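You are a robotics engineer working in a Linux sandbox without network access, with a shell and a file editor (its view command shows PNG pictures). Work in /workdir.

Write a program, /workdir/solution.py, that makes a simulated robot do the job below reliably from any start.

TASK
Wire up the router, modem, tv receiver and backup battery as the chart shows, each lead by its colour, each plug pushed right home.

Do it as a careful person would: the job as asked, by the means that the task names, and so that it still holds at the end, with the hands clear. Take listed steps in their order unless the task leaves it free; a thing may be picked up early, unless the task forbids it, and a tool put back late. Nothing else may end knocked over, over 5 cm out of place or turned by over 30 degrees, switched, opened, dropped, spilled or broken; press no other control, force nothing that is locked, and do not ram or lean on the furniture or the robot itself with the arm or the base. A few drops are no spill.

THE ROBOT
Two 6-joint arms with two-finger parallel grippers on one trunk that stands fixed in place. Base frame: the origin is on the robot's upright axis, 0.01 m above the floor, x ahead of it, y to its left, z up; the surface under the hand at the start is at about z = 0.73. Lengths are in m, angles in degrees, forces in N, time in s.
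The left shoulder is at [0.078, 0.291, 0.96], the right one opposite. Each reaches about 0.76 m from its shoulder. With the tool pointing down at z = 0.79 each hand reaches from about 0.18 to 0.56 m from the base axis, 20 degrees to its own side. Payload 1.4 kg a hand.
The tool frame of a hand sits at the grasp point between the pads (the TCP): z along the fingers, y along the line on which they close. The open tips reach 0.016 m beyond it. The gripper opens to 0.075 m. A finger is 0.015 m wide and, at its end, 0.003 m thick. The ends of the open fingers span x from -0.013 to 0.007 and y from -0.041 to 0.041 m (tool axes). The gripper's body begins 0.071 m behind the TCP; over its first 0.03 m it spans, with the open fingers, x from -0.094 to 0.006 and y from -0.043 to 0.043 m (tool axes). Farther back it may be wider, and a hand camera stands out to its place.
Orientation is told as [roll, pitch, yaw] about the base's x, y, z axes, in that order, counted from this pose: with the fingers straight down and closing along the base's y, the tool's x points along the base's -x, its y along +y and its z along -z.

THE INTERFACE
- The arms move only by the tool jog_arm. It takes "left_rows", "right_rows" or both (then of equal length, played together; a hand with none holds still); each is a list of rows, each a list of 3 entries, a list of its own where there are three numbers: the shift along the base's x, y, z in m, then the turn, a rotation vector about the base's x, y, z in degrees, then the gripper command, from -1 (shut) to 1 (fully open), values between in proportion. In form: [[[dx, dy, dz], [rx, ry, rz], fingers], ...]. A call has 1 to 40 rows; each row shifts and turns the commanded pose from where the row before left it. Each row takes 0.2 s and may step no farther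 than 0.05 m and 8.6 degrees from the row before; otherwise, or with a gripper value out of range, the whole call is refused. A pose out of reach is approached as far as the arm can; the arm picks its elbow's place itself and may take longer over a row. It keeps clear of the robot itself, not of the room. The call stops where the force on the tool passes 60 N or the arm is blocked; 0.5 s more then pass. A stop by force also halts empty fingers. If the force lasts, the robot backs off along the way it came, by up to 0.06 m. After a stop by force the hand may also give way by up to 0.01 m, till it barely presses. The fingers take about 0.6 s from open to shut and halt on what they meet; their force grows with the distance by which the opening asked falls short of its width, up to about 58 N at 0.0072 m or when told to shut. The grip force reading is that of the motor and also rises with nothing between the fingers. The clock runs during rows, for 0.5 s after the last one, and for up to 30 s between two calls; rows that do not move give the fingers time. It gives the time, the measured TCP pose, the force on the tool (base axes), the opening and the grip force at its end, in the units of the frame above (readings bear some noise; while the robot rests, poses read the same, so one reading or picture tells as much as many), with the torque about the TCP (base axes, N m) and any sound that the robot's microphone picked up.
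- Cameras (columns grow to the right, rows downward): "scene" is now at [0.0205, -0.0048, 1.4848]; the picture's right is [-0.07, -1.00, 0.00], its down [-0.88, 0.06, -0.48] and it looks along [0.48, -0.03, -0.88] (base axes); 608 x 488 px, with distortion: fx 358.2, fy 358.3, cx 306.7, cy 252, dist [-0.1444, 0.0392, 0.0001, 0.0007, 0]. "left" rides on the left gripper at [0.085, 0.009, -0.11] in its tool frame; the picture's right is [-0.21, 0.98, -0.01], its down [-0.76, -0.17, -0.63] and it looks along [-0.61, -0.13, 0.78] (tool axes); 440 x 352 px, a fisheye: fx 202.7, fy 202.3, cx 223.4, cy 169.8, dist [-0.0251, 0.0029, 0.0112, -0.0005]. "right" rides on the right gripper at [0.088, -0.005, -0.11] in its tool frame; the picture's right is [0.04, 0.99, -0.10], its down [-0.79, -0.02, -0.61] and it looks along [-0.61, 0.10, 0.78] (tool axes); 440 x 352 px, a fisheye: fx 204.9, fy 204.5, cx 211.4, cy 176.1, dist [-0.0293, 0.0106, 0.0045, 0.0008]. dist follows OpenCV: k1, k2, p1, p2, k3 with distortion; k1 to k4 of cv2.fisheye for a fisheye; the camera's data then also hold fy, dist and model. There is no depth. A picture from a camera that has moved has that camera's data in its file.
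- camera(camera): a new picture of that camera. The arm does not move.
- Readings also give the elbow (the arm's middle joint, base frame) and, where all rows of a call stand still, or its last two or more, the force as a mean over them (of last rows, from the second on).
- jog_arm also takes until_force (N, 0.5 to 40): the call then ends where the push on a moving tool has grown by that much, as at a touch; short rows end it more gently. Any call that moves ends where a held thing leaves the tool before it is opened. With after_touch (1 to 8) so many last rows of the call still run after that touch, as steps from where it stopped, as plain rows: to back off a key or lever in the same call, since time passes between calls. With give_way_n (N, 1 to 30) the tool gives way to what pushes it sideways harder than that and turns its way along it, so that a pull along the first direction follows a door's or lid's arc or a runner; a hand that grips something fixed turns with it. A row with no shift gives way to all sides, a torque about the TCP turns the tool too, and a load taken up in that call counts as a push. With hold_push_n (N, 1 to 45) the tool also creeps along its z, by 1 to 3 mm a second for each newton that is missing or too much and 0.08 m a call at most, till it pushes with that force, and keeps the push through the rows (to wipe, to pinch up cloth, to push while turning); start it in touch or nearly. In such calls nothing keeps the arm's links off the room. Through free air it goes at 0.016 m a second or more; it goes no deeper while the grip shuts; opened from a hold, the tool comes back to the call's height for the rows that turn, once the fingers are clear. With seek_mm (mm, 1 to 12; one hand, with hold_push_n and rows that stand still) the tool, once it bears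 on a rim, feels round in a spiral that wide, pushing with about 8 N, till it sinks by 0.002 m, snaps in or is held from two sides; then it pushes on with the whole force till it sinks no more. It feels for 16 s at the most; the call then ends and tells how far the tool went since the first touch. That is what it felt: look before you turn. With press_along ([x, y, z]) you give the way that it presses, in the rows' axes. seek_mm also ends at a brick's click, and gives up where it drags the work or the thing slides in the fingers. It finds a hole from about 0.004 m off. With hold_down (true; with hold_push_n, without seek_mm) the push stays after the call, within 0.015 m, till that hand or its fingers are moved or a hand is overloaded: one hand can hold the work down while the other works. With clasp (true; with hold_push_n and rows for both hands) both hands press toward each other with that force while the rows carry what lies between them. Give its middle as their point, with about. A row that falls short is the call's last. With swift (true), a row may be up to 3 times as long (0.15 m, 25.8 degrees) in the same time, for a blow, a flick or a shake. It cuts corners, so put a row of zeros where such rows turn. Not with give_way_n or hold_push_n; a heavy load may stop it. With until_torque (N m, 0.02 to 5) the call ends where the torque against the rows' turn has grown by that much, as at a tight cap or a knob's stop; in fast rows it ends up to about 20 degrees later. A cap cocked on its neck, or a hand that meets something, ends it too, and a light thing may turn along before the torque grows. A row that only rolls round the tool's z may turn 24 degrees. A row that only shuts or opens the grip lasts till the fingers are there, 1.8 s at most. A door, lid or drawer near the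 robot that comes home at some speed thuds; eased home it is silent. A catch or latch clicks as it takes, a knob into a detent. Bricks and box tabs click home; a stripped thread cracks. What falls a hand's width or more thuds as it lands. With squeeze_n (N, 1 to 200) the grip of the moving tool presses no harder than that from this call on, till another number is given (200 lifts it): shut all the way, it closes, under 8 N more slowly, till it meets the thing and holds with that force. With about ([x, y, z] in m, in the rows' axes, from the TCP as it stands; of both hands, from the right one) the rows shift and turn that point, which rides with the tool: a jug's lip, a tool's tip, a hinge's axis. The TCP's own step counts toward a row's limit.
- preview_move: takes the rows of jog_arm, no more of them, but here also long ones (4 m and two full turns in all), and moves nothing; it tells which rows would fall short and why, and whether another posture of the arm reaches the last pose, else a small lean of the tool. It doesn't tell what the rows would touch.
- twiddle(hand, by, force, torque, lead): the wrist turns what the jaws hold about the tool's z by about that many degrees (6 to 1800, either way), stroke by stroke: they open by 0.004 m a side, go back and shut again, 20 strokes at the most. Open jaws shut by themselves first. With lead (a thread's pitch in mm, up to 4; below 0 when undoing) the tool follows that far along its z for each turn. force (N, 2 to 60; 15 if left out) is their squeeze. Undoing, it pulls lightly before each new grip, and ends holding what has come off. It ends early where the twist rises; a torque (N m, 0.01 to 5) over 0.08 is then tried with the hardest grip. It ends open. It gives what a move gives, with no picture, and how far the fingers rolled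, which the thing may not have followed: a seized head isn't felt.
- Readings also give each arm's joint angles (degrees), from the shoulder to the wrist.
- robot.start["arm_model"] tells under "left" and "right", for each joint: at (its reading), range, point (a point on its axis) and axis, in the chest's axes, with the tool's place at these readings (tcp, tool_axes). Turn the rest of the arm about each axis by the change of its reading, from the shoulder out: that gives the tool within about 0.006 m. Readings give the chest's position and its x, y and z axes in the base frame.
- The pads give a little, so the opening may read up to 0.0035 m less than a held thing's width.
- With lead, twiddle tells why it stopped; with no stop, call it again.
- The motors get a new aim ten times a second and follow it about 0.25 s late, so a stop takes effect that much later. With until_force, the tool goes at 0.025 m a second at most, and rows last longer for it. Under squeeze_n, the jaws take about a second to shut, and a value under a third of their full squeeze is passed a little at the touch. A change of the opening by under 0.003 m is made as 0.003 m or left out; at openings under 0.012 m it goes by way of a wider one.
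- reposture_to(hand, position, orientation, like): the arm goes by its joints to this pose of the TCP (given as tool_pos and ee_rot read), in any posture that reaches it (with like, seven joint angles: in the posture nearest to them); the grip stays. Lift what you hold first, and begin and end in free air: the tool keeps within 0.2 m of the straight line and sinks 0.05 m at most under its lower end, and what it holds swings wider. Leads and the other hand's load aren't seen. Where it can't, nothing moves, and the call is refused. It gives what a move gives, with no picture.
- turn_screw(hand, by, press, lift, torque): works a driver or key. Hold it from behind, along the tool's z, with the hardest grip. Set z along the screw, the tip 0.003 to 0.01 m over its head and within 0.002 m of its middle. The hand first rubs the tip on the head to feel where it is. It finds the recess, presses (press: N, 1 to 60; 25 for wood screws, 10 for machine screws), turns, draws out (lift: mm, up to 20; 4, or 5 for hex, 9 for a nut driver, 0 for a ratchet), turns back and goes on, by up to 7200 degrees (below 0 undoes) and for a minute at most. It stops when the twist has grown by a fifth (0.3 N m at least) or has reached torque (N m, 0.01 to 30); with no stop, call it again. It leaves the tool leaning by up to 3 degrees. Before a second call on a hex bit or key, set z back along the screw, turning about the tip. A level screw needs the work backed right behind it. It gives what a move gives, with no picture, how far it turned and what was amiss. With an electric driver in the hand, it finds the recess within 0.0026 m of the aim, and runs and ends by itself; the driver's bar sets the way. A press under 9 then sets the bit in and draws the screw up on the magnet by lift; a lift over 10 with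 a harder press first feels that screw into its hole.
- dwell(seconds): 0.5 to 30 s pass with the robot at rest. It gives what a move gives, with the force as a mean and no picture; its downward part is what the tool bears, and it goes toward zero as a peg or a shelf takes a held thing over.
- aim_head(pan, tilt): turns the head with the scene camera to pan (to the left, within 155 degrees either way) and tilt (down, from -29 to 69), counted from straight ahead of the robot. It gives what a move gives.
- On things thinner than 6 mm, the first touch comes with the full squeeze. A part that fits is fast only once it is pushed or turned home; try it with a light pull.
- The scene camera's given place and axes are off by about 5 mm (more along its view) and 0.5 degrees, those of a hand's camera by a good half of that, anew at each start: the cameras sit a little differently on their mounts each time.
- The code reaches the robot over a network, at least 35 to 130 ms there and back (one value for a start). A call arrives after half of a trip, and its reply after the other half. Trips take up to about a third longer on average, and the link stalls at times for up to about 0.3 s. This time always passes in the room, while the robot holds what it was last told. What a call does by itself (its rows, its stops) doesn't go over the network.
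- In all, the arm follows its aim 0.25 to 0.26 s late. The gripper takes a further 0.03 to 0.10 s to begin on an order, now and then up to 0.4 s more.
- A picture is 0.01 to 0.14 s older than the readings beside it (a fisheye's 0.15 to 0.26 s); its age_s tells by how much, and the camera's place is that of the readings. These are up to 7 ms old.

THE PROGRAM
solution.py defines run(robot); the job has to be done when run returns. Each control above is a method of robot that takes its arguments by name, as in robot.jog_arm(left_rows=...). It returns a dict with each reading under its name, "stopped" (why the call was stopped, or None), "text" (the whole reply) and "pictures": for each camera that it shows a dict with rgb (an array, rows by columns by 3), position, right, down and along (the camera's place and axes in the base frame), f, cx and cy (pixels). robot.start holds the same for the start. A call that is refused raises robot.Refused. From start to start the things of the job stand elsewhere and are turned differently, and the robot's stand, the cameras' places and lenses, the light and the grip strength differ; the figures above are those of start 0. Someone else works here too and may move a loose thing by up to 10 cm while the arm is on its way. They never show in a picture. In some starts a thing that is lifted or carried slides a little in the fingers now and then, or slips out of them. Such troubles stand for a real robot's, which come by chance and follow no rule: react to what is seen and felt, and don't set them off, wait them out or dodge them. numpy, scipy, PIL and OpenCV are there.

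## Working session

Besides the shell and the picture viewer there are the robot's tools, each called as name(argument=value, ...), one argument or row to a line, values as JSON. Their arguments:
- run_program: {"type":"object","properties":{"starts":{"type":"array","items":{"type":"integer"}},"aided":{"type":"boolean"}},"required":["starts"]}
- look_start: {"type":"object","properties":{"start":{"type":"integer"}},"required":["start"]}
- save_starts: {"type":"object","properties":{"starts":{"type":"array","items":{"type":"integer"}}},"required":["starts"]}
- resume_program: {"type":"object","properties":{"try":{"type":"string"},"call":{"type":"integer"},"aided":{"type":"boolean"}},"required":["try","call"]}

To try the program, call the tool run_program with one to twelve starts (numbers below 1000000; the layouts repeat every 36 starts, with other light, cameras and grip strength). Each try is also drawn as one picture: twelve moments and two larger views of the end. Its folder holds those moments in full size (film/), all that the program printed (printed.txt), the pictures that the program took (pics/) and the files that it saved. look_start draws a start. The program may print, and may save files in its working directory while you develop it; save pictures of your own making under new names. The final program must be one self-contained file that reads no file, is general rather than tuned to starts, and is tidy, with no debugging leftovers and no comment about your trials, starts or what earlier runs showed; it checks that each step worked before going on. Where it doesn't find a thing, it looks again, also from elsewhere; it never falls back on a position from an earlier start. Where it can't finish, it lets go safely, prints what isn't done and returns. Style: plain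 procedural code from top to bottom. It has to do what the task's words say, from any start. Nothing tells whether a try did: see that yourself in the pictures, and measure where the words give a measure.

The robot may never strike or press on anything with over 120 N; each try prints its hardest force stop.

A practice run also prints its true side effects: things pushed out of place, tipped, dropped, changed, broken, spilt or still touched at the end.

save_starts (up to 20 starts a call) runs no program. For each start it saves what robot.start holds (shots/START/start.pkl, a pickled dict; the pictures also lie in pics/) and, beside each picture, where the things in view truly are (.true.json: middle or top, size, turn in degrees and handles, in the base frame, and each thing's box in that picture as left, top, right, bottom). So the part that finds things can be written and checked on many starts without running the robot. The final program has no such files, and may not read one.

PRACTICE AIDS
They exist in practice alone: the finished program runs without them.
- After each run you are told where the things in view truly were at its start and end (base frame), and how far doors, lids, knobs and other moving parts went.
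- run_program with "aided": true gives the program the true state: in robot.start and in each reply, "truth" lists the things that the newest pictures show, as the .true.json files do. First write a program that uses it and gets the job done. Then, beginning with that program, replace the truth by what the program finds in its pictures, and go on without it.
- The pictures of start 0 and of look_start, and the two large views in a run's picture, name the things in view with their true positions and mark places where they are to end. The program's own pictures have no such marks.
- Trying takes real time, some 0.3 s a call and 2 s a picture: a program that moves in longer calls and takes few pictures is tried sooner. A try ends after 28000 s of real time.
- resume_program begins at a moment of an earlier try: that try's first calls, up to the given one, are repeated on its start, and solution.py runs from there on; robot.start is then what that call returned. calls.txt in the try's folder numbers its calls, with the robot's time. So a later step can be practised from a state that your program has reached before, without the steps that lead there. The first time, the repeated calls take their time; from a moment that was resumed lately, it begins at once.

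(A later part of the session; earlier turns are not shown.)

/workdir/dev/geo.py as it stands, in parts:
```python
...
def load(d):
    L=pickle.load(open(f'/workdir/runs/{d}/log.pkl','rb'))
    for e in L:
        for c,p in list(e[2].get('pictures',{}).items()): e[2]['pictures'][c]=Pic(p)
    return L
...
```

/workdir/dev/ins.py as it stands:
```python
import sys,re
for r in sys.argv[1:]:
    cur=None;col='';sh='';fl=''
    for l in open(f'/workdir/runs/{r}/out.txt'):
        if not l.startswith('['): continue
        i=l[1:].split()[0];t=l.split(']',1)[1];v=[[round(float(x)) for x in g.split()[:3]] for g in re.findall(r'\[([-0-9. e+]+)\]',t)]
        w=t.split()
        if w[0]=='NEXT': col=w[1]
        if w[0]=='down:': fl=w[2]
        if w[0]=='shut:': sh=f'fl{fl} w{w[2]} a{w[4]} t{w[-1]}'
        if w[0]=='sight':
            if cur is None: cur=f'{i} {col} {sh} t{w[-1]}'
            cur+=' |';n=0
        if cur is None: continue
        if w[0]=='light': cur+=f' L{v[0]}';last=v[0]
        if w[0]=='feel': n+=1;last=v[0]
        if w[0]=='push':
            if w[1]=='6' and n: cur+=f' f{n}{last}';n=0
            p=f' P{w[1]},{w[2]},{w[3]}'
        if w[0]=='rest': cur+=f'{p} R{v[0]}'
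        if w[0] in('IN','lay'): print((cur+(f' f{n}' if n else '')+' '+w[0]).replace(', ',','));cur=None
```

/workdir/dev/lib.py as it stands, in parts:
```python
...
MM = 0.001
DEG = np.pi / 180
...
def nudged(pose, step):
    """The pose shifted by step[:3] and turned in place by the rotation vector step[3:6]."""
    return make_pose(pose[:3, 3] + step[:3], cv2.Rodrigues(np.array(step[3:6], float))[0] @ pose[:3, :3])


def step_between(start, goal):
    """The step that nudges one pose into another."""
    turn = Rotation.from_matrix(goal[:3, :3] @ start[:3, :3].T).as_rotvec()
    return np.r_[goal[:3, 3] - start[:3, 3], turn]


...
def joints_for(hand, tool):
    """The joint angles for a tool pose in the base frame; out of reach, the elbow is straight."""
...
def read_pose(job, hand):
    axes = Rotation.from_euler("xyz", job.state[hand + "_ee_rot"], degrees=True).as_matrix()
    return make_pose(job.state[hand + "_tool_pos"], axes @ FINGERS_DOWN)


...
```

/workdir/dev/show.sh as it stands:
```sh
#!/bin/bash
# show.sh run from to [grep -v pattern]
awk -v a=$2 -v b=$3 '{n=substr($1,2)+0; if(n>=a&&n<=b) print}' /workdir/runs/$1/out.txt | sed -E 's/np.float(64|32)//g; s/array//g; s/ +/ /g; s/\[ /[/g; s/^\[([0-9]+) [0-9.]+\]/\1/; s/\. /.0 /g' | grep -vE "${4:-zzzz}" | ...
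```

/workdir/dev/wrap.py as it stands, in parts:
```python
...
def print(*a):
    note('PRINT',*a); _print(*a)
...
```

run_program(
  starts=[36,38,39,41],
  aided=true,
)

```text
start 36: the program ran to its end; ended at 1557 s after 1001 calls; force stops 0; side effects: none; picture: runs/018_start36/film.png
truly, at the start (base frame, m): blue lead middle [0.55, 0.386, 0.733]; blue network plug middle [0.452, 0.408, 0.736], turned 59.0 degrees; blue network plug middle [0.45, 0.439, 0.736], turned 69.0 degrees; red lead middle [0.472, 0.292, 0.732]; red round plug middle [0.325, 0.261, 0.736], turned 39.0 degrees; red flat plug middle [0.33, 0.346, 0.735], turned 83.0 degrees; green lead middle [0.312, 0.064, 0.733]; green round plug middle [0.322, 0.186, 0.736], turned -18.0 degrees; green round plug middle [0.402, 0.135, 0.736], turned -32.0 degrees; black lead middle [0.574, -0.392, 0.733]; black round plug middle [0.518, -0.448, 0.736], turned 92.0 degrees; black round plug middle [0.465, -0.444, 0.736], turned 118.0 degrees; yellow lead middle [0.501, -0.453, 0.735]; yellow network plug middle [0.349, -0.493, 0.736], turned 90.0 degrees; yellow network plug middle [0.35, -0.397, 0.736], turned 39.0 degrees
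truly, at the end (base frame, m): blue lead middle [0.55, 0.386, 0.733]; blue network plug middle [0.452, 0.408, 0.736], turned 59.0 degrees; blue network plug middle [0.45, 0.439, 0.736], turned 69.0 degrees; red lead middle [0.292, 0.057, 0.737]; red round plug middle [0.416, 0.202, 0.736], turned -76.0 degrees; red flat plug middle [0.326, -0.104, 0.74], turned 10.0 degrees; green lead middle [0.265, -0.061, 0.734]; green round plug middle [0.347, 0.048, 0.736], turned -38.0 degrees; green round plug middle [0.368, -0.138, 0.736], turned -110.0 degrees; black lead middle [0.447, -0.002, 0.77]; black round plug middle [0.365, 0.014, 0.739], turned -11.0 degrees; black round plug middle [0.404, -0.131, 0.736], turned -34.0 degrees; yellow lead middle [0.329, -0.101, 0.742]; yellow network plug middle [0.458, -0.282, 0.758], turned 85.0 degrees; yellow network plug middle [0.473, 0.063, 0.758], turned 89.0 degrees
Not done: the red lead is not plugged into TV RECEIVER POWER.
Not done: the blue lead is not plugged into TV RECEIVER LAN.
Not done: the blue lead is not plugged into ROUTER LAN.
Not done: the green lead is not plugged into ROUTER POWER.
Not done: the red lead is not plugged into BACKUP BATTERY 5 V.
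Not done: the green lead is not plugged into BACKUP BATTERY 9 V.
Not done: the black lead is not plugged into BACKUP BATTERY 12 V.
Not done: the black lead is not plugged into MODEM POWER.

start 38: the program ran to its end; ended at 671 s after 341 calls; force stops 0; side effects: none; picture: runs/018_start38/film.png
truly, at the start (base frame, m): blue lead middle [0.556, 0.327, 0.747]; blue network plug middle [0.458, 0.292, 0.751], turned 95.0 degrees; blue network plug middle [0.444, 0.324, 0.751], turned 96.0 degrees; red lead middle [0.494, 0.197, 0.747]; red round plug middle [0.328, 0.219, 0.751], turned 67.0 degrees; red flat plug middle [0.357, 0.237, 0.75], turned 85.0 degrees; green lead middle [0.323, -0.118, 0.747]; green round plug middle [0.313, -0.004, 0.751], turned -8.0 degrees; green round plug middle [0.371, -0.015, 0.751], turned -11.0 degrees; black lead middle [0.48, -0.646, 0.747]; black round plug middle [0.367, -0.669, 0.751], turned 85.0 degrees; black round plug middle [0.401, -0.552, 0.751], turned 53.0 degrees; yellow lead middle [0.369, -0.45, 0.747]; yellow network plug middle [0.217, -0.388, 0.751], turned 67.0 degrees; yellow network plug middle [0.259, -0.326, 0.751], turned 62.0 degrees
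truly, at the end (base frame, m): blue lead middle [0.274, 0.075, 0.761]; blue network plug middle [0.344, 0.165, 0.752], turned 168.0 degrees; blue network plug middle [0.365, 0.055, 0.753], turned -4.0 degrees; red lead middle [0.292, 0.126, 0.685]; red round plug middle [0.467, 0.118, 0.773], turned 80.0 degrees; green lead middle [0.335, -0.18, 0.757]; green round plug middle [0.442, -0.111, 0.774], turned -94.0 degrees; green round plug middle [0.428, -0.227, 0.773], turned -96.0 degrees; black lead middle [0.48, -0.646, 0.747]; black round plug middle [0.367, -0.669, 0.751], turned 85.0 degrees; black round plug middle [0.401, -0.552, 0.751], turned 53.0 degrees; yellow lead middle [0.352, -0.187, 0.765]; yellow network plug middle [0.45, -0.058, 0.774], turned -97.0 degrees; yellow network plug middle [0.41, -0.403, 0.774], turned -98.0 degrees
Not done: the blue lead is not plugged into TV RECEIVER LAN.
Not done: the blue lead is not plugged into ROUTER LAN.
Not done: the red lead is not plugged into BACKUP BATTERY 5 V.
Not done: the black lead is not plugged into BACKUP BATTERY 12 V.
Not done: the black lead is not plugged into MODEM POWER.

start 39: the program ran to its end; ended at 826 s after 418 calls; force stops 0; side effects: none; picture: runs/018_start39/film.png
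truly, at the start (base frame, m): blue lead middle [0.58, 0.434, 0.736]; blue network plug middle [0.515, 0.385, 0.738], turned 79.0 degrees; blue network plug middle [0.45, 0.498, 0.738], turned 68.0 degrees; red lead middle [0.518, 0.323, 0.734]; red round plug middle [0.368, 0.281, 0.738], turned 64.0 degrees; red flat plug middle [0.386, 0.317, 0.737], turned 64.0 degrees; green lead middle [0.394, -0.046, 0.734]; green round plug middle [0.337, 0.038, 0.738], turned 9.0 degrees; green round plug middle [0.366, 0.069, 0.738], turned 39.0 degrees; black lead middle [0.594, -0.41, 0.734]; black round plug middle [0.522, -0.458, 0.738], turned 96.0 degrees; black round plug middle [0.486, -0.456, 0.738], turned 119.0 degrees; yellow lead middle [0.536, -0.208, 0.756]; yellow network plug middle [0.422, -0.247, 0.738], turned 115.0 degrees; yellow network plug middle [0.378, -0.22, 0.738], turned 110.0 degrees
truly, at the end (base frame, m): blue lead middle [0.578, 0.441, 0.734]; blue network plug middle [0.507, 0.382, 0.738], turned 91.0 degrees; blue network plug middle [0.45, 0.498, 0.738], turned 70.0 degrees; red lead middle [0.394, 0.118, 0.754]; red round plug middle [0.449, 0.263, 0.759], turned -88.0 degrees; red flat plug middle [0.381, 0.087, 0.737], turned 9.0 degrees; green lead middle [0.374, -0.024, 0.761]; green round plug middle [0.462, 0.037, 0.759], turned -86.0 degrees; green round plug middle [0.468, -0.082, 0.759], turned -87.0 degrees; black lead middle [0.307, -0.231, 0.731]; black round plug middle [0.234, -0.242, 0.642], turned 129.0 degrees; black round plug middle [0.476, -0.206, 0.76], turned 95.0 degrees; yellow lead middle [0.451, -0.138, 0.768]; yellow network plug middle [0.416, -0.105, 0.739], turned 131.0 degrees; yellow network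 plug middle [0.337, -0.204, 0.738], turned -78.0 degrees; red tape gun middle [0.413, 0.904, 0.761], turned 38.0 degrees
Not done: the blue lead is not plugged into TV RECEIVER LAN.
Not done: the blue lead is not plugged into ROUTER LAN.
Not done: the yellow lead is not plugged into ROUTER WAN.
Not done: the red lead is not plugged into BACKUP BATTERY 5 V.
Not done: the black lead is not plugged into BACKUP BATTERY 12 V.
Not done: the yellow lead is not plugged into MODEM LAN.

start 41: the program ran to its end; ended at 1195 s after 677 calls; force stops 0; side effects: none; picture: runs/018_start41/film.png
truly, at the start (base frame, m): blue lead middle [0.435, 0.465, 0.743]; blue network plug middle [0.339, 0.397, 0.747], turned 117.0 degrees; blue network plug middle [0.325, 0.477, 0.747], turned 99.0 degrees; red lead middle [0.367, 0.289, 0.743]; red round plug middle [0.247, 0.203, 0.747], turned 87.0 degrees; red flat plug middle [0.212, 0.307, 0.746], turned 57.0 degrees; green lead middle [0.355, -0.026, 0.743]; green round plug middle [0.33, 0.09, 0.747], turned 3.0 degrees; green round plug middle [0.42, 0.073, 0.747], turned -26.0 degrees; black lead middle [0.534, -0.502, 0.743]; black round plug middle [0.437, -0.541, 0.747], turned 100.0 degrees; black round plug middle [0.425, -0.498, 0.747], turned 89.0 degrees; yellow lead middle [0.654, -0.341, 0.743]; yellow network plug middle [0.516, -0.384, 0.747], turned 133.0 degrees; yellow network plug middle [0.489, -0.355, 0.747], turned 126.0 degrees
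truly, at the end (base frame, m): blue lead middle [0.435, 0.465, 0.743]; blue network plug middle [0.339, 0.397, 0.747], turned 117.0 degrees; blue network plug middle [0.325, 0.477, 0.747], turned 99.0 degrees; red lead middle [0.332, 0.121, 0.749]; red round plug middle [0.207, 0.292, 0.747], turned -125.0 degrees; red flat plug middle [0.411, -0.039, 0.749], turned 16.0 degrees; green lead middle [0.252, -0.09, 0.74]; green round plug middle [0.344, 0.012, 0.747], turned -51.0 degrees; green round plug middle [0.36, -0.164, 0.747], turned -104.0 degrees; black lead middle [0.459, -0.268, 0.756]; black round plug middle [0.446, -0.221, 0.748], turned -141.0 degrees; black round plug middle [0.423, -0.422, 0.747], turned -14.0 degrees; yellow lead middle [0.372, -0.171, 0.754]; yellow network plug middle [0.408, -0.136, 0.749], turned 53.0 degrees; yellow network plug middle [0.532, -0.262, 0.77], turned 102.0 degrees
Not done: the red lead is not plugged into TV RECEIVER POWER.
Not done: the blue lead is not plugged into TV RECEIVER LAN.
Not done: the blue lead is not plugged into ROUTER LAN.
Not done: the yellow lead is not plugged into ROUTER WAN.
Not done: the green lead is not plugged into ROUTER POWER.
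Not done: the red lead is not plugged into BACKUP BATTERY 5 V.
Not done: the green lead is not plugged into BACKUP BATTERY 9 V.
Not done: the black lead is not plugged into BACKUP BATTERY 12 V.
Not done: the black lead is not plugged into MODEM POWER.
```

```bash
cd /workdir/dev; python3 ins.py 018_start36 018_start38 018_start39 018_start41; grep -h 'RP ' ../runs/018_start3[68]/out.txt | cut -c1-200
```

```text
42 green fl1.2 w12.0 a12.7 t90 t91 | L[5,0,2] P18,0,-3 R[10,1,0] | L[13,-4,1] P18,0,-3 R[14,-5,0] lay
95 green fl1.9 w12.0 a8.6 t90 t91 | L[4,1,2] P18,0,-3 R[9,1,0] | L[5,1,2] f10[4,-2,-1] P18,0,-3 R[10,-3,0] lay
156 green fl1.5 w12.0 a9.7 t90 t91 | L[3,-2,0] P18,0,-3 R[8,0,-1] | L[4,-2,0] f9[5,-3,0] P18,0,-3 R[9,-2,-2] lay
217 green fl1.7 w11.8 a9.4 t90 t91 | L[4,-2,2] P18,0,-3 R[9,0,0] | L[5,-2,2] f9[5,-1,2] P18,0,-3 R[10,-2,1] lay
276 green fl1.2 w12.0 a11.0 t90 t91 | L[4,0,1] P18,0,-3 R[9,0,0] | L[5,-1,2] f11[6,-3,-1] P18,0,-3 R[11,-3,-1] lay
337 green fl1.6 w12.0 a10.3 t90 t91 | L[3,-1,1] P18,0,-3 R[8,1,-1] | L[4,-1,2] f27[3,1,1] P18,0,-3 R[3,5,4] lay
436 red fl0.3 w12.0 a9.1 t90 t91 | L[4,-1,0] P18,0,-3 R[9,0,0] | L[5,-1,1] f36 lay
510 red fl1.1 w12.0 a9.7 t90 t91 | L[4,-1,0] P18,0,-3 R[9,0,0] | L[6,-2,1] f36 lay
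585 red fl2.0 w12.1 a7.9 t90 t91 | L[4,-1,0] P18,0,-3 R[10,-1,0] | L[1,1,-1] f36 lay
660 red fl1.2 w12.0 a10.3 t90 t91 | L[2,0,0] f2[3,1,0] P18,0,-3 R[8,0,-1] | L[10,3,2] f36 lay
764 yellow fl0.3 w14.2 a12.8 t91 t91 | L[8,1,3] P18,0,-3 R[5,2,-2] | L[7,2,3] f12[7,-1,3] P18,0,-3 R[7,-3,0] lay
822 yellow fl1.2 w14.2 a9.5 t90 t90 | L[4,-5,2] P18,0,0 R[2,-6,2] | L[6,0,4] P18,0,-3 R[3,1,6] lay
865 yellow fl0.8 w14.1 a10.3 t92 t93 | L[4,1,2] P18,0,-3 R[11,1,-1] | L[4,0,1] f11[3,-1,2] P18,0,-3 R[3,-3,-2] lay
921 yellow fl1.1 w14.2 a10.1 t90 t91 | L[4,-1,1] P17,-4,0 R[16,1,1] IN
947 yellow fl2.4 w14.2 a9.2 t87 t88 | L[7,1,2] P18,0,3 R[18,1,0] IN
39 green fl0.4 w11.5 a9.6 t91 t91 | L[3,1,1] P13,0,0 R[12,2,0] IN
61 green fl1.0 w11.8 a8.1 t90 t90 | L[4,1,1] P10,0,0 R[14,0,-1] IN
104 yellow fl0.8 w14.1 a12.1 t90 t91 | L[6,2,2] P13,0,0 R[19,0,1] IN
126 yellow fl0.7 w14.1 a10.2 t90 t91 | L[6,-1,1] P10,0,0 R[17,2,1] IN
170 red fl0.7 w11.5 a12.8 t90 t90 | L[6,-3,0] P10,0,0 R[14,-1,-1] IN
50 green fl2.3 w12.1 a8.7 t90 t91 | L[5,0,2] P13,0,0 R[14,-1,-1] IN
83 green fl0.8 w11.9 a12.0 t90 t91 | L[5,3,1] P10,0,0 R[14,1,0] IN
184 red fl0.0 w11.9 a12.6 t90 t91 | L[2,0,1] f1[3,3,1] P13,0,0 R[10,-1,0] IN
276 black fl-0.8 w12.1 a10.7 t90 t90 | L[-6,2,-6] f2[-2,8,-3] P18,0,-3 R[4,4,-3] | L[2,1,-1] f9[6,1,1] P18,0,-3 R[5,1,0] lay
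335 black fl0.2 w12.1 a13.1 t90 t91 | L[2,-1,-1] f36 lay
390 black fl0.7 w12.1 a10.1 t90 t91 | L[3,-1,-1] P10,0,0 R[12,0,-1] IN
39 green fl1.7 w11.9 a10.8 t90 t91 | L[5,0,3] P18,0,-3 R[12,0,0] | L[6,0,3] f15[8,-4,-6] P18,0,-3 R[12,-3,-4] lay
106 green fl2.2 w11.8 a9.8 t90 t91 | L[4,0,0] P18,0,-3 R[10,1,0] | L[12,-3,1] f14[13,-4,1] P18,0,-3 R[14,-3,1] lay
173 green fl1.6 w11.8 a12.3 t90 t91 | L[4,0,3] P18,0,-3 R[10,0,0] | L[4,1,2] f36 lay
246 green fl1.6 w11.8 a12.1 t90 t91 | L[4,-2,0] P18,0,-3 R[9,0,0] | L[4,-1,2] f36 lay
321 green fl0.9 w11.8 a13.8 t90 t91 | L[3,0,2] P18,0,-3 R[8,1,0] | L[4,1,0] f36 lay
395 green fl0.8 w11.8 a12.1 t90 t91 | L[5,1,1] P18,0,-3 R[10,1,0] | L[4,0,1] f36 lay
570 yellow fl1.0 w14.3 a10.0 t90 t92 | L[2,-2,-1] f1[3,2,-1] P18,0,-3 R[16,0,0] IN
[997 1551.8] RP lag0 [ 0.38 -0.43  0.46 -0.73 -0.43 -0.36]
[998 1553.0] RP lag1 [ 3.81 -1.08  3.83 -2.39 -2.54 -7.88]
[999 1553.8] RP lag2 [ 0.41 -0.87  0.67 -0.71 -0.73 -0.67] .02, -0.08, 0.08] | right_grip_width: 0.0231 | right_finger_force: 0.1 | right_joint angles: [-67.9, 2.6, 0.0, 108.6, 49.2, 89.9, -0.4] | rig
[1000 1555.2] RP lag3 [-0.5  -0.66 -0.71 -0.52 -0.43 -0.09]
[1001 1556.6] RP lag3 [0.29 0.49 0.55 0.46 0.39 0.48]
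[337 665.8] RP lag0 [ 0.23 -0.42 -0.56  0.58  0.12  0.63]
[338 667.0] RP lag1 [ 3.57 -1.98  3.51 -2.39 -1.66 -7.05]
[339 667.8] RP lag2 [ 0.43 -1.05  0.6  -0.65 -0.54 -0.69]  | right_grip_width: 0.016 | right_finger_force: 0.2 | right_joint angles: [-68.6, 3.2, 0.0, 110.3, 47.9, 89.6, -1.1] | right_elbow: [0.0731, 
[340 669.2] RP lag3 [-0.5  -0.26 -0.92 -0.71 -0.33 -0.38]
[341 670.5] RP lag3 [0.37 0.22 1.14 0.03 0.29 0.22]
```

```bash
cd /workdir/dev; W=130 ./show.sh 018_start36 0 110 'feel'
```

```text
29 size 0.9991395103941999 ['l', 'l', 'lr', 'lr', 'lr', 'rl', 'rl', 'r', 'r', 'r']
30 NEXT green round [-84.0 156.] 61 0.73 L 85 to BACKUP BATTERY 9 V 0
30 grip ('right', 'FINAL')
32 see round [-84.0 160.5] 61 score 0.9 crowd 0.0
35 down: floor 0.8 miss [4.29 -0.09 -0.05] F[2.2 3.4 -6.0 ] w23.0 T[0.402, 0.135, 0.736] -32.0 90
38 down: floor 1.2 miss [1.8 -1.33 0.01] F[1.6 2.4 -5.0 ] w23.0 T[0.402, 0.135, 0.736] -32.0 90
39 shut: width 12.0 ahead 12.7 z 1.4 F[1.7 2.3 -5.1] w11.1 T[0.399, 0.137, 0.736] -31.0 90
42 sight [0.48 -1.04 0.5 0.08 -0.28 -0.27] nose [-14.82 7.52 7.33] F[2.8 0.3 -5.3] w11.1 T[0.436, -0.098, 0.766] -91.0 91
45 touch [1.8 -1.0 -0.1]
46 light [5.1 0.1 2.0 ]
47 push 6 0 0 [5.2 -0.73 1.13 -0.22 -1.45 0.11] F[7.4 -0.0 -2.6] w11.1 T[0.456, -0.105, 0.759] -92.0 92
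48 push 10 0 0 [6.18 -2.08 0.6 -0.23 -1.71 0.02] F[11.4 0.3 -3.7] w11.1 T[0.456, -0.105, 0.759] -92.0 93
49 push 13 0 0 [6.28 -2.98 0.15 -0.28 -1.53 0.06] F[14.0 0.2 -3.8] w11.1 T[0.456, -0.106, 0.758] -92.0 93
50 push 16 0 0 [8.1 -3.74 -0.73 0.05 -1.67 0.0 ] F[16.3 0.1 -3.0 ] w11.1 T[0.458, -0.106, 0.757] -92.0 93
51 push 18 0 0 [8.5 -4.18 -1.23 -0.01 -1.74 0.04] F[17.9 -0.0 -3.1] w11.1 T[0.459, -0.106, 0.757] -92.0 93
52 push 17 4 0 [8.79 -4.06 -1.63 0.19 1.87 0.22] F[16.5 -0.1 -3.0 ] w11.1 T[0.459, -0.106, 0.759] -91.0 89
53 push 17 -4 0 [9.86 -3.49 0.4 -0.18 -5.19 0.06] F[16.8 -0.1 0.5] w11.1 T[0.46, -0.106, 0.756] -92.0 96
54 push 18 0 3 [10.13 -3.95 -1.5 -0.33 -2.02 2.8 ] F[17.5 -0.1 -2.5] w11.1 T[0.46, -0.107, 0.757] -89.0 93
55 push 18 0 -3 [9.86 -4.13 -1.29 -0.12 -1.71 -2.67] F[18.1 0.0 -3.1] w11.1 T[0.46, -0.105, 0.757] -94.0 93
57 rest [9.8 1.1 0.0 ] F[0.5 -0.2 -0.7] w11.1 T[0.46, -0.105, 0.757] -94.0 93
62 sight [-1.3 4.19 1.42 0.47 -0.53 0.65] nose [10.03 0.01 0.27] F[-20.3 -1.8 11.6] w11.1 T[0.46, -0.105, 0.757] -94.0 93
65 touch [12.0 -1.8 1.4]
66 light [12.8 -4.4 0.9]
67 push 6 0 0 [13.47 -6.55 0.54 -0.24 -0.58 -0.24] F[5.9 0.2 -2.2] w11.1 T[0.46, -0.106, 0.759] -91.0 89
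68 push 10 0 0 [13.73 -7.43 0.42 -0.43 -0.46 0.2 ] F[10.9 0.7 -3.1] w11.1 T[0.46, -0.106, 0.759] -91.0 89
69 push 13 0 0 [13.8 -7.97 0.3 -0.42 -0.38 0.12] F[14.0 0.9 -3.8] w11.1 T[0.46, -0.107, 0.759] -91.0 89
70 push 16 0 0 [14.1 -8.47 0.08 -0.4 -0.39 0.23] F[16.7 0.8 -3.5] w11.1 T[0.46, -0.107, 0.759] -90.0 89
71 push 18 0 0 [14.08 -8.89 -0.04 -0.44 -0.38 0.17] F[18.3 0.8 -3.8] w11.1 T[0.46, -0.107, 0.759] -90.0 89
72 push 17 4 0 [13.61 -8.89 -1.22 0.08 3.0 0.13] F[15.5 0.0 -1.7] w11.1 T[0.46, -0.107, 0.76] -90.0 86
73 push 17 -4 0 [14.25 -8.27 1.16 -0.3 -4.46 0.35] F[15.2 -0.1 2.4] w11.1 T[0.461, -0.107, 0.757] -90.0 93
74 push 18 0 3 [14.22 -8.72 -0.42 0.23 -0.63 2.67] F[16.6 -0.4 -1.3] w11.1 T[0.461, -0.107, 0.759] -88.0 89
75 push 18 0 -3 [14.26 -9.1 -0.15 -0.4 -0.98 -2.73] F[16.8 0.1 -1.8] w11.1 T[0.461, -0.106, 0.759] -93.0 89
77 rest [14.2 -4.8 0.5] F[-1.0 -0.2 1.5] w11.1 T[0.461, -0.106, 0.759] -93.0 89
81 lay at [-101.0 50.] from 61 to -10 cost 0.7
82 laid F[2.0 0.3 -4.0 ] w11.1 T[0.375, 0.036, 0.741] -102.0 92
86 NEXT green round [-104.0 54.] 13 0.76 L 28 to BACKUP BATTERY 9 V 1
86 grip ('right', 'FINAL')
88 see round [-100.3 57.8] 13 score 0.92 crowd 0.0
91 down: floor 1.9 miss [-1.63 -2.2 0.01] F[3.1 1.6 -7.2] w23.0 T[0.375, 0.037, 0.736] -79.0 90
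92 shut: width 12.0 ahead 8.6 z 2.0 F[2.9 1.4 -7.0 ] w11.1 T[0.375, 0.041, 0.736] -78.0 90
95 sight [1.68 -0.96 1.02 0.16 -0.19 -0.21] nose [-16.42 3.51 7.34] F[2.7 0.5 -5.7] w11.1 T[0.435, -0.102, 0.765] -92.0 91
98 touch [0.3 0.2 -0.8]
99 light [4.0 1.0 1.6]
100 push 6 0 0 [3.96 0.17 0.92 -0.52 -1.64 0.03] F[7.5 0.6 -3.7] w11.1 T[0.455, -0.105, 0.759] -92.0 92
101 push 10 0 0 [4.83 -1.84 0.03 -0.3 -1.38 0.12] F[10.9 0.5 -3.4] w11.1 T[0.456, -0.105, 0.759] -92.0 92
102 push 13 0 0 [5.35 -2.69 -0.3 -0.37 -1.5 0.18] F[14.4 0.6 -4.8] w11.1 T[0.457, -0.106, 0.758] -92.0 92
103 push 16 0 0 [7.42 -3.41 -0.74 -0.12 -1.66 0.07] F[16.0 0.3 -3.6] w11.1 T[0.458, -0.106, 0.758] -92.0 92
104 push 18 0 0 [8.02 -4.05 -1.05 -0.17 -1.72 0.21] F[17.9 0.2 -3.9] w11.1 T[0.459, -0.106, 0.758] -92.0 92
105 push 17 4 0 [7.79 -3.87 -1.68 0.12 2.42 0.23] F[16.8 0.2 -3.7] w11.1 T[0.459, -0.106, 0.759] -91.0 88
106 push 17 -4 0 [8.87 -3.28 0.57 -0.35 -5.46 0.22] F[15.4 -0.2 2.0 ] w11.1 T[0.46, -0.106, 0.756] -92.0 96
107 push 18 0 3 [8.88 -3.89 -1.33 -0.47 -1.91 3.06] F[17.6 0.1 -3.5] w11.1 T[0.46, -0.107, 0.758] -89.0 93
108 push 18 0 -3 [9.06 -4.2 -1.14 -0.28 -1.78 -2.5 ] F[17.6 0.2 -3.1] w11.1 T[0.46, -0.105, 0.758] -94.0 92
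110 rest [8.6 1.1 -0.1] F[-0.1 -0.2 -0.1] w11.1 T[0.46, -0.105, 0.758] -94.0 92
```

```bash
cd /workdir/dev; W=130 ./show.sh 016_start0 146 154 ; grep size ../runs/016_start0/out.txt; grep -h heard ../runs/018_start36/out.txt ../runs/018_start41/out.txt | tr '\n' ' '; echo; W=130 ./show.sh 018_start36 921 960 'feel|see|down|grip'; W=130 ./show.sh 018_start41 570 590 'feel|see|down|grip'
```

```text
146 sight [-0.02 -0.37 0.08 0.22 0.4 -0.13] nose [-12.0 -1.48 7.75] F[1.5 0.9 -4.3] w10.9 T[0.441, -0.106, 0.765] -92.0 91
149 touch [1.8 -1.5 -1.7]
150 light [3.4 -1.7 -0.5]
151 push 6 0 0 [9.17 -2.07 0.37 0.35 0.18 0.05] F[5.2 0.0 -1.6] w10.9 T[0.462, -0.106, 0.759] -93.0 89
152 heard snap
152 push 10 0 0 [11.15 -2.88 -0.14 0.3 0.68 0.01] F[9.4 -0.2 -1.7] w10.9 T[0.464, -0.106, 0.759] -93.0 89
154 rest [11.6 -0.5 0.3] F[0.0 -0.0 -0.4] w10.9 T[0.464, -0.106, 0.759] -93.0 89
154 IN BACKUP BATTERY 9 V green round right off [2.1 -0.5 0.3]
[29 48.9] size 0.9991592251569891 ['l', 'l', 'lr', 'lr', 'lr', 'rl', 'rl', 'r', 'r', 'r']
[932 1419.5]     heard snap [959 1459.7]     heard snap [584 1000.7]     heard snap 
921 sight [0.32 -1.34 1.2 -0.05 0.03 -0.18] nose [-13.39 0.43 9.69] F[7.8 0.3 -13.6] w13.2 T[0.428, -0.281, 0.769] 87.0 91
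924 touch [-1.9 -0.9 -3.3]
925 light [4.5 -0.6 0.9]
926 push 6 0 0 [5.84 -0.24 -1.38 0.18 -0.39 -0.19] F[12.2 -0.1 -10.4] w13.2 T[0.448, -0.282, 0.758] 88.0 91
927 push 10 0 0 [8.07 -0.12 -1.47 -0.11 -0.87 0.15] F[16.2 -0.1 -11.3] w13.2 T[0.451, -0.282, 0.758] 88.0 91
928 push 13 0 0 [9.83 -0.63 -1.85 0.01 -0.49 -0.12] F[17.9 0.3 -10.6] w13.2 T[0.452, -0.282, 0.758] 88.0 91
929 push 16 0 0 [10.25 -0.79 -2.03 -0.08 -0.35 -0.09] F[21.3 -0.0 -11.5] w13.2 T[0.453, -0.282, 0.758] 88.0 91
930 push 18 0 0 [10.59 -0.91 -2.27 -0.01 -0.41 -0.03] F[23.2 0.1 -11.7] w13.2 T[0.453, -0.282, 0.758] 88.0 91
931 push 17 4 0 [10.53 -0.75 -2.69 0.32 3.27 0.1 ] F[20.3 0.2 -9.8] w13.2 T[0.454, -0.282, 0.759] 88.0 87
932 heard snap
932 push 17 -4 0 [15.24 -0.03 -0.01 -0.02 -4.54 0.0 ] F[23.3 -0.2 -8.6] w13.2 T[0.458, -0.282, 0.758] 88.0 93
934 rest [16.4 0.9 0.8] F[4.5 0.0 -6.1] w13.2 T[0.458, -0.282, 0.758] 88.0 93
934 IN MODEM LAN yellow network right off [2.4 0.9 0.8]
938 NEXT yellow network [-106.0 128.] 70 0.81 L 39 to ROUTER WAN 0
944 shut: width 14.2 ahead 9.2 z 2.5 F[1.6 1.1 -5.7] w13.3 T[0.377, 0.113, 0.737] 160.0 87
947 sight [1.79 1.05 1.65 -0.07 -0.34 0.18] nose [-12.21 -4.28 6.8 ] F[1.8 -0.5 -3.8] w13.2 T[0.443, 0.061, 0.766] 87.0 88
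950 touch [-1.2 1.8 -1.8]
951 light [6.6 0.6 2.3]
952 push 6 0 0 [7.08 1.88 0.28 -0.11 -1.65 -0.08] F[6.5 0.1 -0.5] w13.2 T[0.462, 0.065, 0.759] 87.0 89
953 push 10 0 0 [9.48 2.55 0.01 -0.04 -2.11 -0.06] F[10.6 -0.0 -1.9] w13.2 T[0.464, 0.065, 0.759] 87.0 90
954 push 13 0 0 [13.44 2.7 -0.47 -0.25 -2.58 0.24] F[11.7 0.2 -1.1] w13.2 T[0.468, 0.064, 0.758] 87.0 90
955 push 16 0 0 [13.56 3.24 -1.0 -0.16 -1.74 -0.23] F[15.7 0.0 -2.6] w13.2 T[0.469, 0.064, 0.759] 87.0 89
956 push 18 0 0 [13.49 3.53 -0.62 -0.15 -1.8 -0.17] F[17.6 0.1 -2.3] w13.2 T[0.469, 0.064, 0.759] 87.0 89
957 push 17 4 0 [13.62 3.5 -2.05 0.33 1.98 -0.07] F[16.5 -0.3 -2.6] w13.2 T[0.469, 0.064, 0.76] 87.0 86
958 push 17 -4 0 [14.64 3.27 -0.17 0.34 -5.26 -0.2 ] F[17.3 -0.3 0.3] w13.2 T[0.469, 0.064, 0.757] 87.0 93
959 heard snap
959 push 18 0 3 [17.95 3.79 -1.19 -0.18 -2.75 2.48] F[16.1 -0.2 -1.8] w13.2 T[0.473, 0.063, 0.758] 89.0 91
570 sight [-0.18 -0.91 -0.34 -0.07 -0.21 -0.12] nose [-17.61 -3.12 7.38] F[3.2 0.8 -5.8] w14.1 T[0.5, -0.274, 0.778] 104.0 92
573 touch [2.5 -1.2 -1.4]
574 light [2.4 -2.5 -1.3]
576 push 6 0 0 [6.37 3.47 -1.52 0.64 0.52 0.25] F[5.9 0.8 -2.6] w14.1 T[0.523, -0.265, 0.77] 103.0 91
577 push 10 0 0 [9.78 3.78 -1.61 0.5 0.51 0.21] F[9.6 0.9 -3.1] w14.1 T[0.527, -0.264, 0.77] 103.0 91
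578 push 13 0 0 [10.48 3.98 -1.8 0.26 1.06 -0.19] F[13.1 0.9 -3.9] w14.1 T[0.527, -0.263, 0.77] 103.0 91
579 push 16 0 0 [10.77 4.01 -1.88 0.13 1.07 0.06] F[16.4 0.5 -5.0 ] w14.1 T[0.527, -0.264, 0.77] 103.0 91
580 push 18 0 0 [10.53 4.17 -2.13 0.21 1.11 -0.06] F[18.1 0.9 -4.7] w14.1 T[0.527, -0.264, 0.77] 103.0 91
581 push 17 4 0 [10.74 4.48 -2.53 0.25 5.08 0.54] F[16.5 0.7 -3.2] w14.1 T[0.528, -0.264, 0.772] 104.0 87
582 push 17 -4 0 [11.95 3.7 0.09 0.34 -3.24 -0.04] F[16.5 1.1 -0.6] w14.1 T[0.528, -0.263, 0.769] 104.0 94
583 push 18 0 3 [12.1 4.26 -1.39 0.92 0.97 2.99] F[17.3 0.4 -3.0 ] w14.1 T[0.529, -0.264, 0.771] 106.0 90
584 heard snap
584 push 18 0 -3 [15.64 3.82 -0.71 0.15 0.29 -2.13] F[17.2 1.3 -1.3] w14.1 T[0.532, -0.262, 0.77] 102.0 90
586 rest [16.3 -0.2 0.0 ] F[0.1 1.0 -1.3] w13.7 T[0.532, -0.262, 0.77] 102.0 90
586 IN MODEM LAN yellow network right off [1.6 -0.2 0.0 ]
590 NEXT yellow network [-116.0 -78.] -63 0.75 L 31 to ROUTER WAN 0
```

```bash
cd /workdir/dev; cat > a.py <<'E'
from lib import *
from geo import *
import os
np.set_printoptions(precision=1)
for r in sorted(os.listdir('../runs')):
    if not os.path.exists(f'../runs/{r}/log.pkl') or r[:3] in('004','016'): continue
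    L=load(r);n=0
    for i,e in enumerate(L):
        opts={k:v for k,v in e[1].items() if 'rows' not in k and k!='camera'}
        st=e[2].get('stopped')
        if (st or 'hold_push_n' in opts) and n<5:
            h='left' if 'left_rows' in e[1] else 'right';n+=1;x=''
            try:
                a=e[3]['aim'][h];row=int(st.split('row ')[1].split()[0])
                for w in e[1][h+'_rows'][:row]: a=nudged(a,np.r_[w[0],np.array(w[1])*DEG])
                p=read_pose(SimpleNamespace(state=e[2]),h);s=step_between(p,a);x=f"lag {(joints_for(h,a)-joints_for(h,p))/DEG} {np.linalg.norm(s[:3])/MM:.0f}mm {np.linalg.norm(s[3:])/DEG:.0f}deg"
            except Exception as ex: pass
            print(r,i,opts,len(e[1].get(h+'_rows',[])),(st or '')[:130],e[2][h+'_ft_force'],x)
E
python3 a.py; grep -l hold_push *.py
```

```text
007_start0 104 {'until_force': 8} 9 stopped in row 9 (left hand): the force on the tool changed by as much as was asked; the commanded pose now lies on the row's line [0.1, -0.6, 0.4] lag [ 0.4  1.9  0.5 -2.5  0.1 -0.1] 12mm 0deg
007_start0 125 {'hold_push_n': 25, 'seek_mm': 5, 'press_along': [0.9991158389353842, -0.04204212635492221, 0.0]} 10  [-8.8, 2.8, 4.3] 
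008_start0 20 {} 6 stopped in row 6 (left hand): the arm was blocked; the commanded pose is now the measured one [-4.8, 4.0, -1.9] lag [  5.2  -2.3  -6.8 -30.9  15.   -0.5] 216mm 44deg
009_start0 87 {} 3 stopped in row 3 (right hand): the arm was blocked (hand on something outside); the commanded pose is now the measured one [-1.8, 0.6, 1.4] lag [ -0.9  -0.8  -8.1 -31.3  -1.7   0. ] 205mm 40deg
011_start0 83 {} 4 stopped in row 4 (right hand): the arm was blocked; the commanded pose is now the measured one [-1.7, 0.8, -2.2] lag [ -0.6  -1.8  -8.8 -32.4  -2.2   0.4] 222mm 43deg
018_start38 192 {} 33 stopped in row 16 (right hand): the arm was blocked; the commanded pose is now the measured one [-4.7, 0.8, -1.7] lag [-21.9  -8.9  -0.6  15.5 -39.4  -2.2] 295mm 50deg
018_start41 597 {} 4 stopped in row 4 (right hand): the held thing left the tool; the commanded pose is now the measured one [0.5, 0.2, 0.6] lag [ 0.   0.7 -2.1  1.2 -0.  -0.2] 9mm 0deg
a.py
x1.py
```

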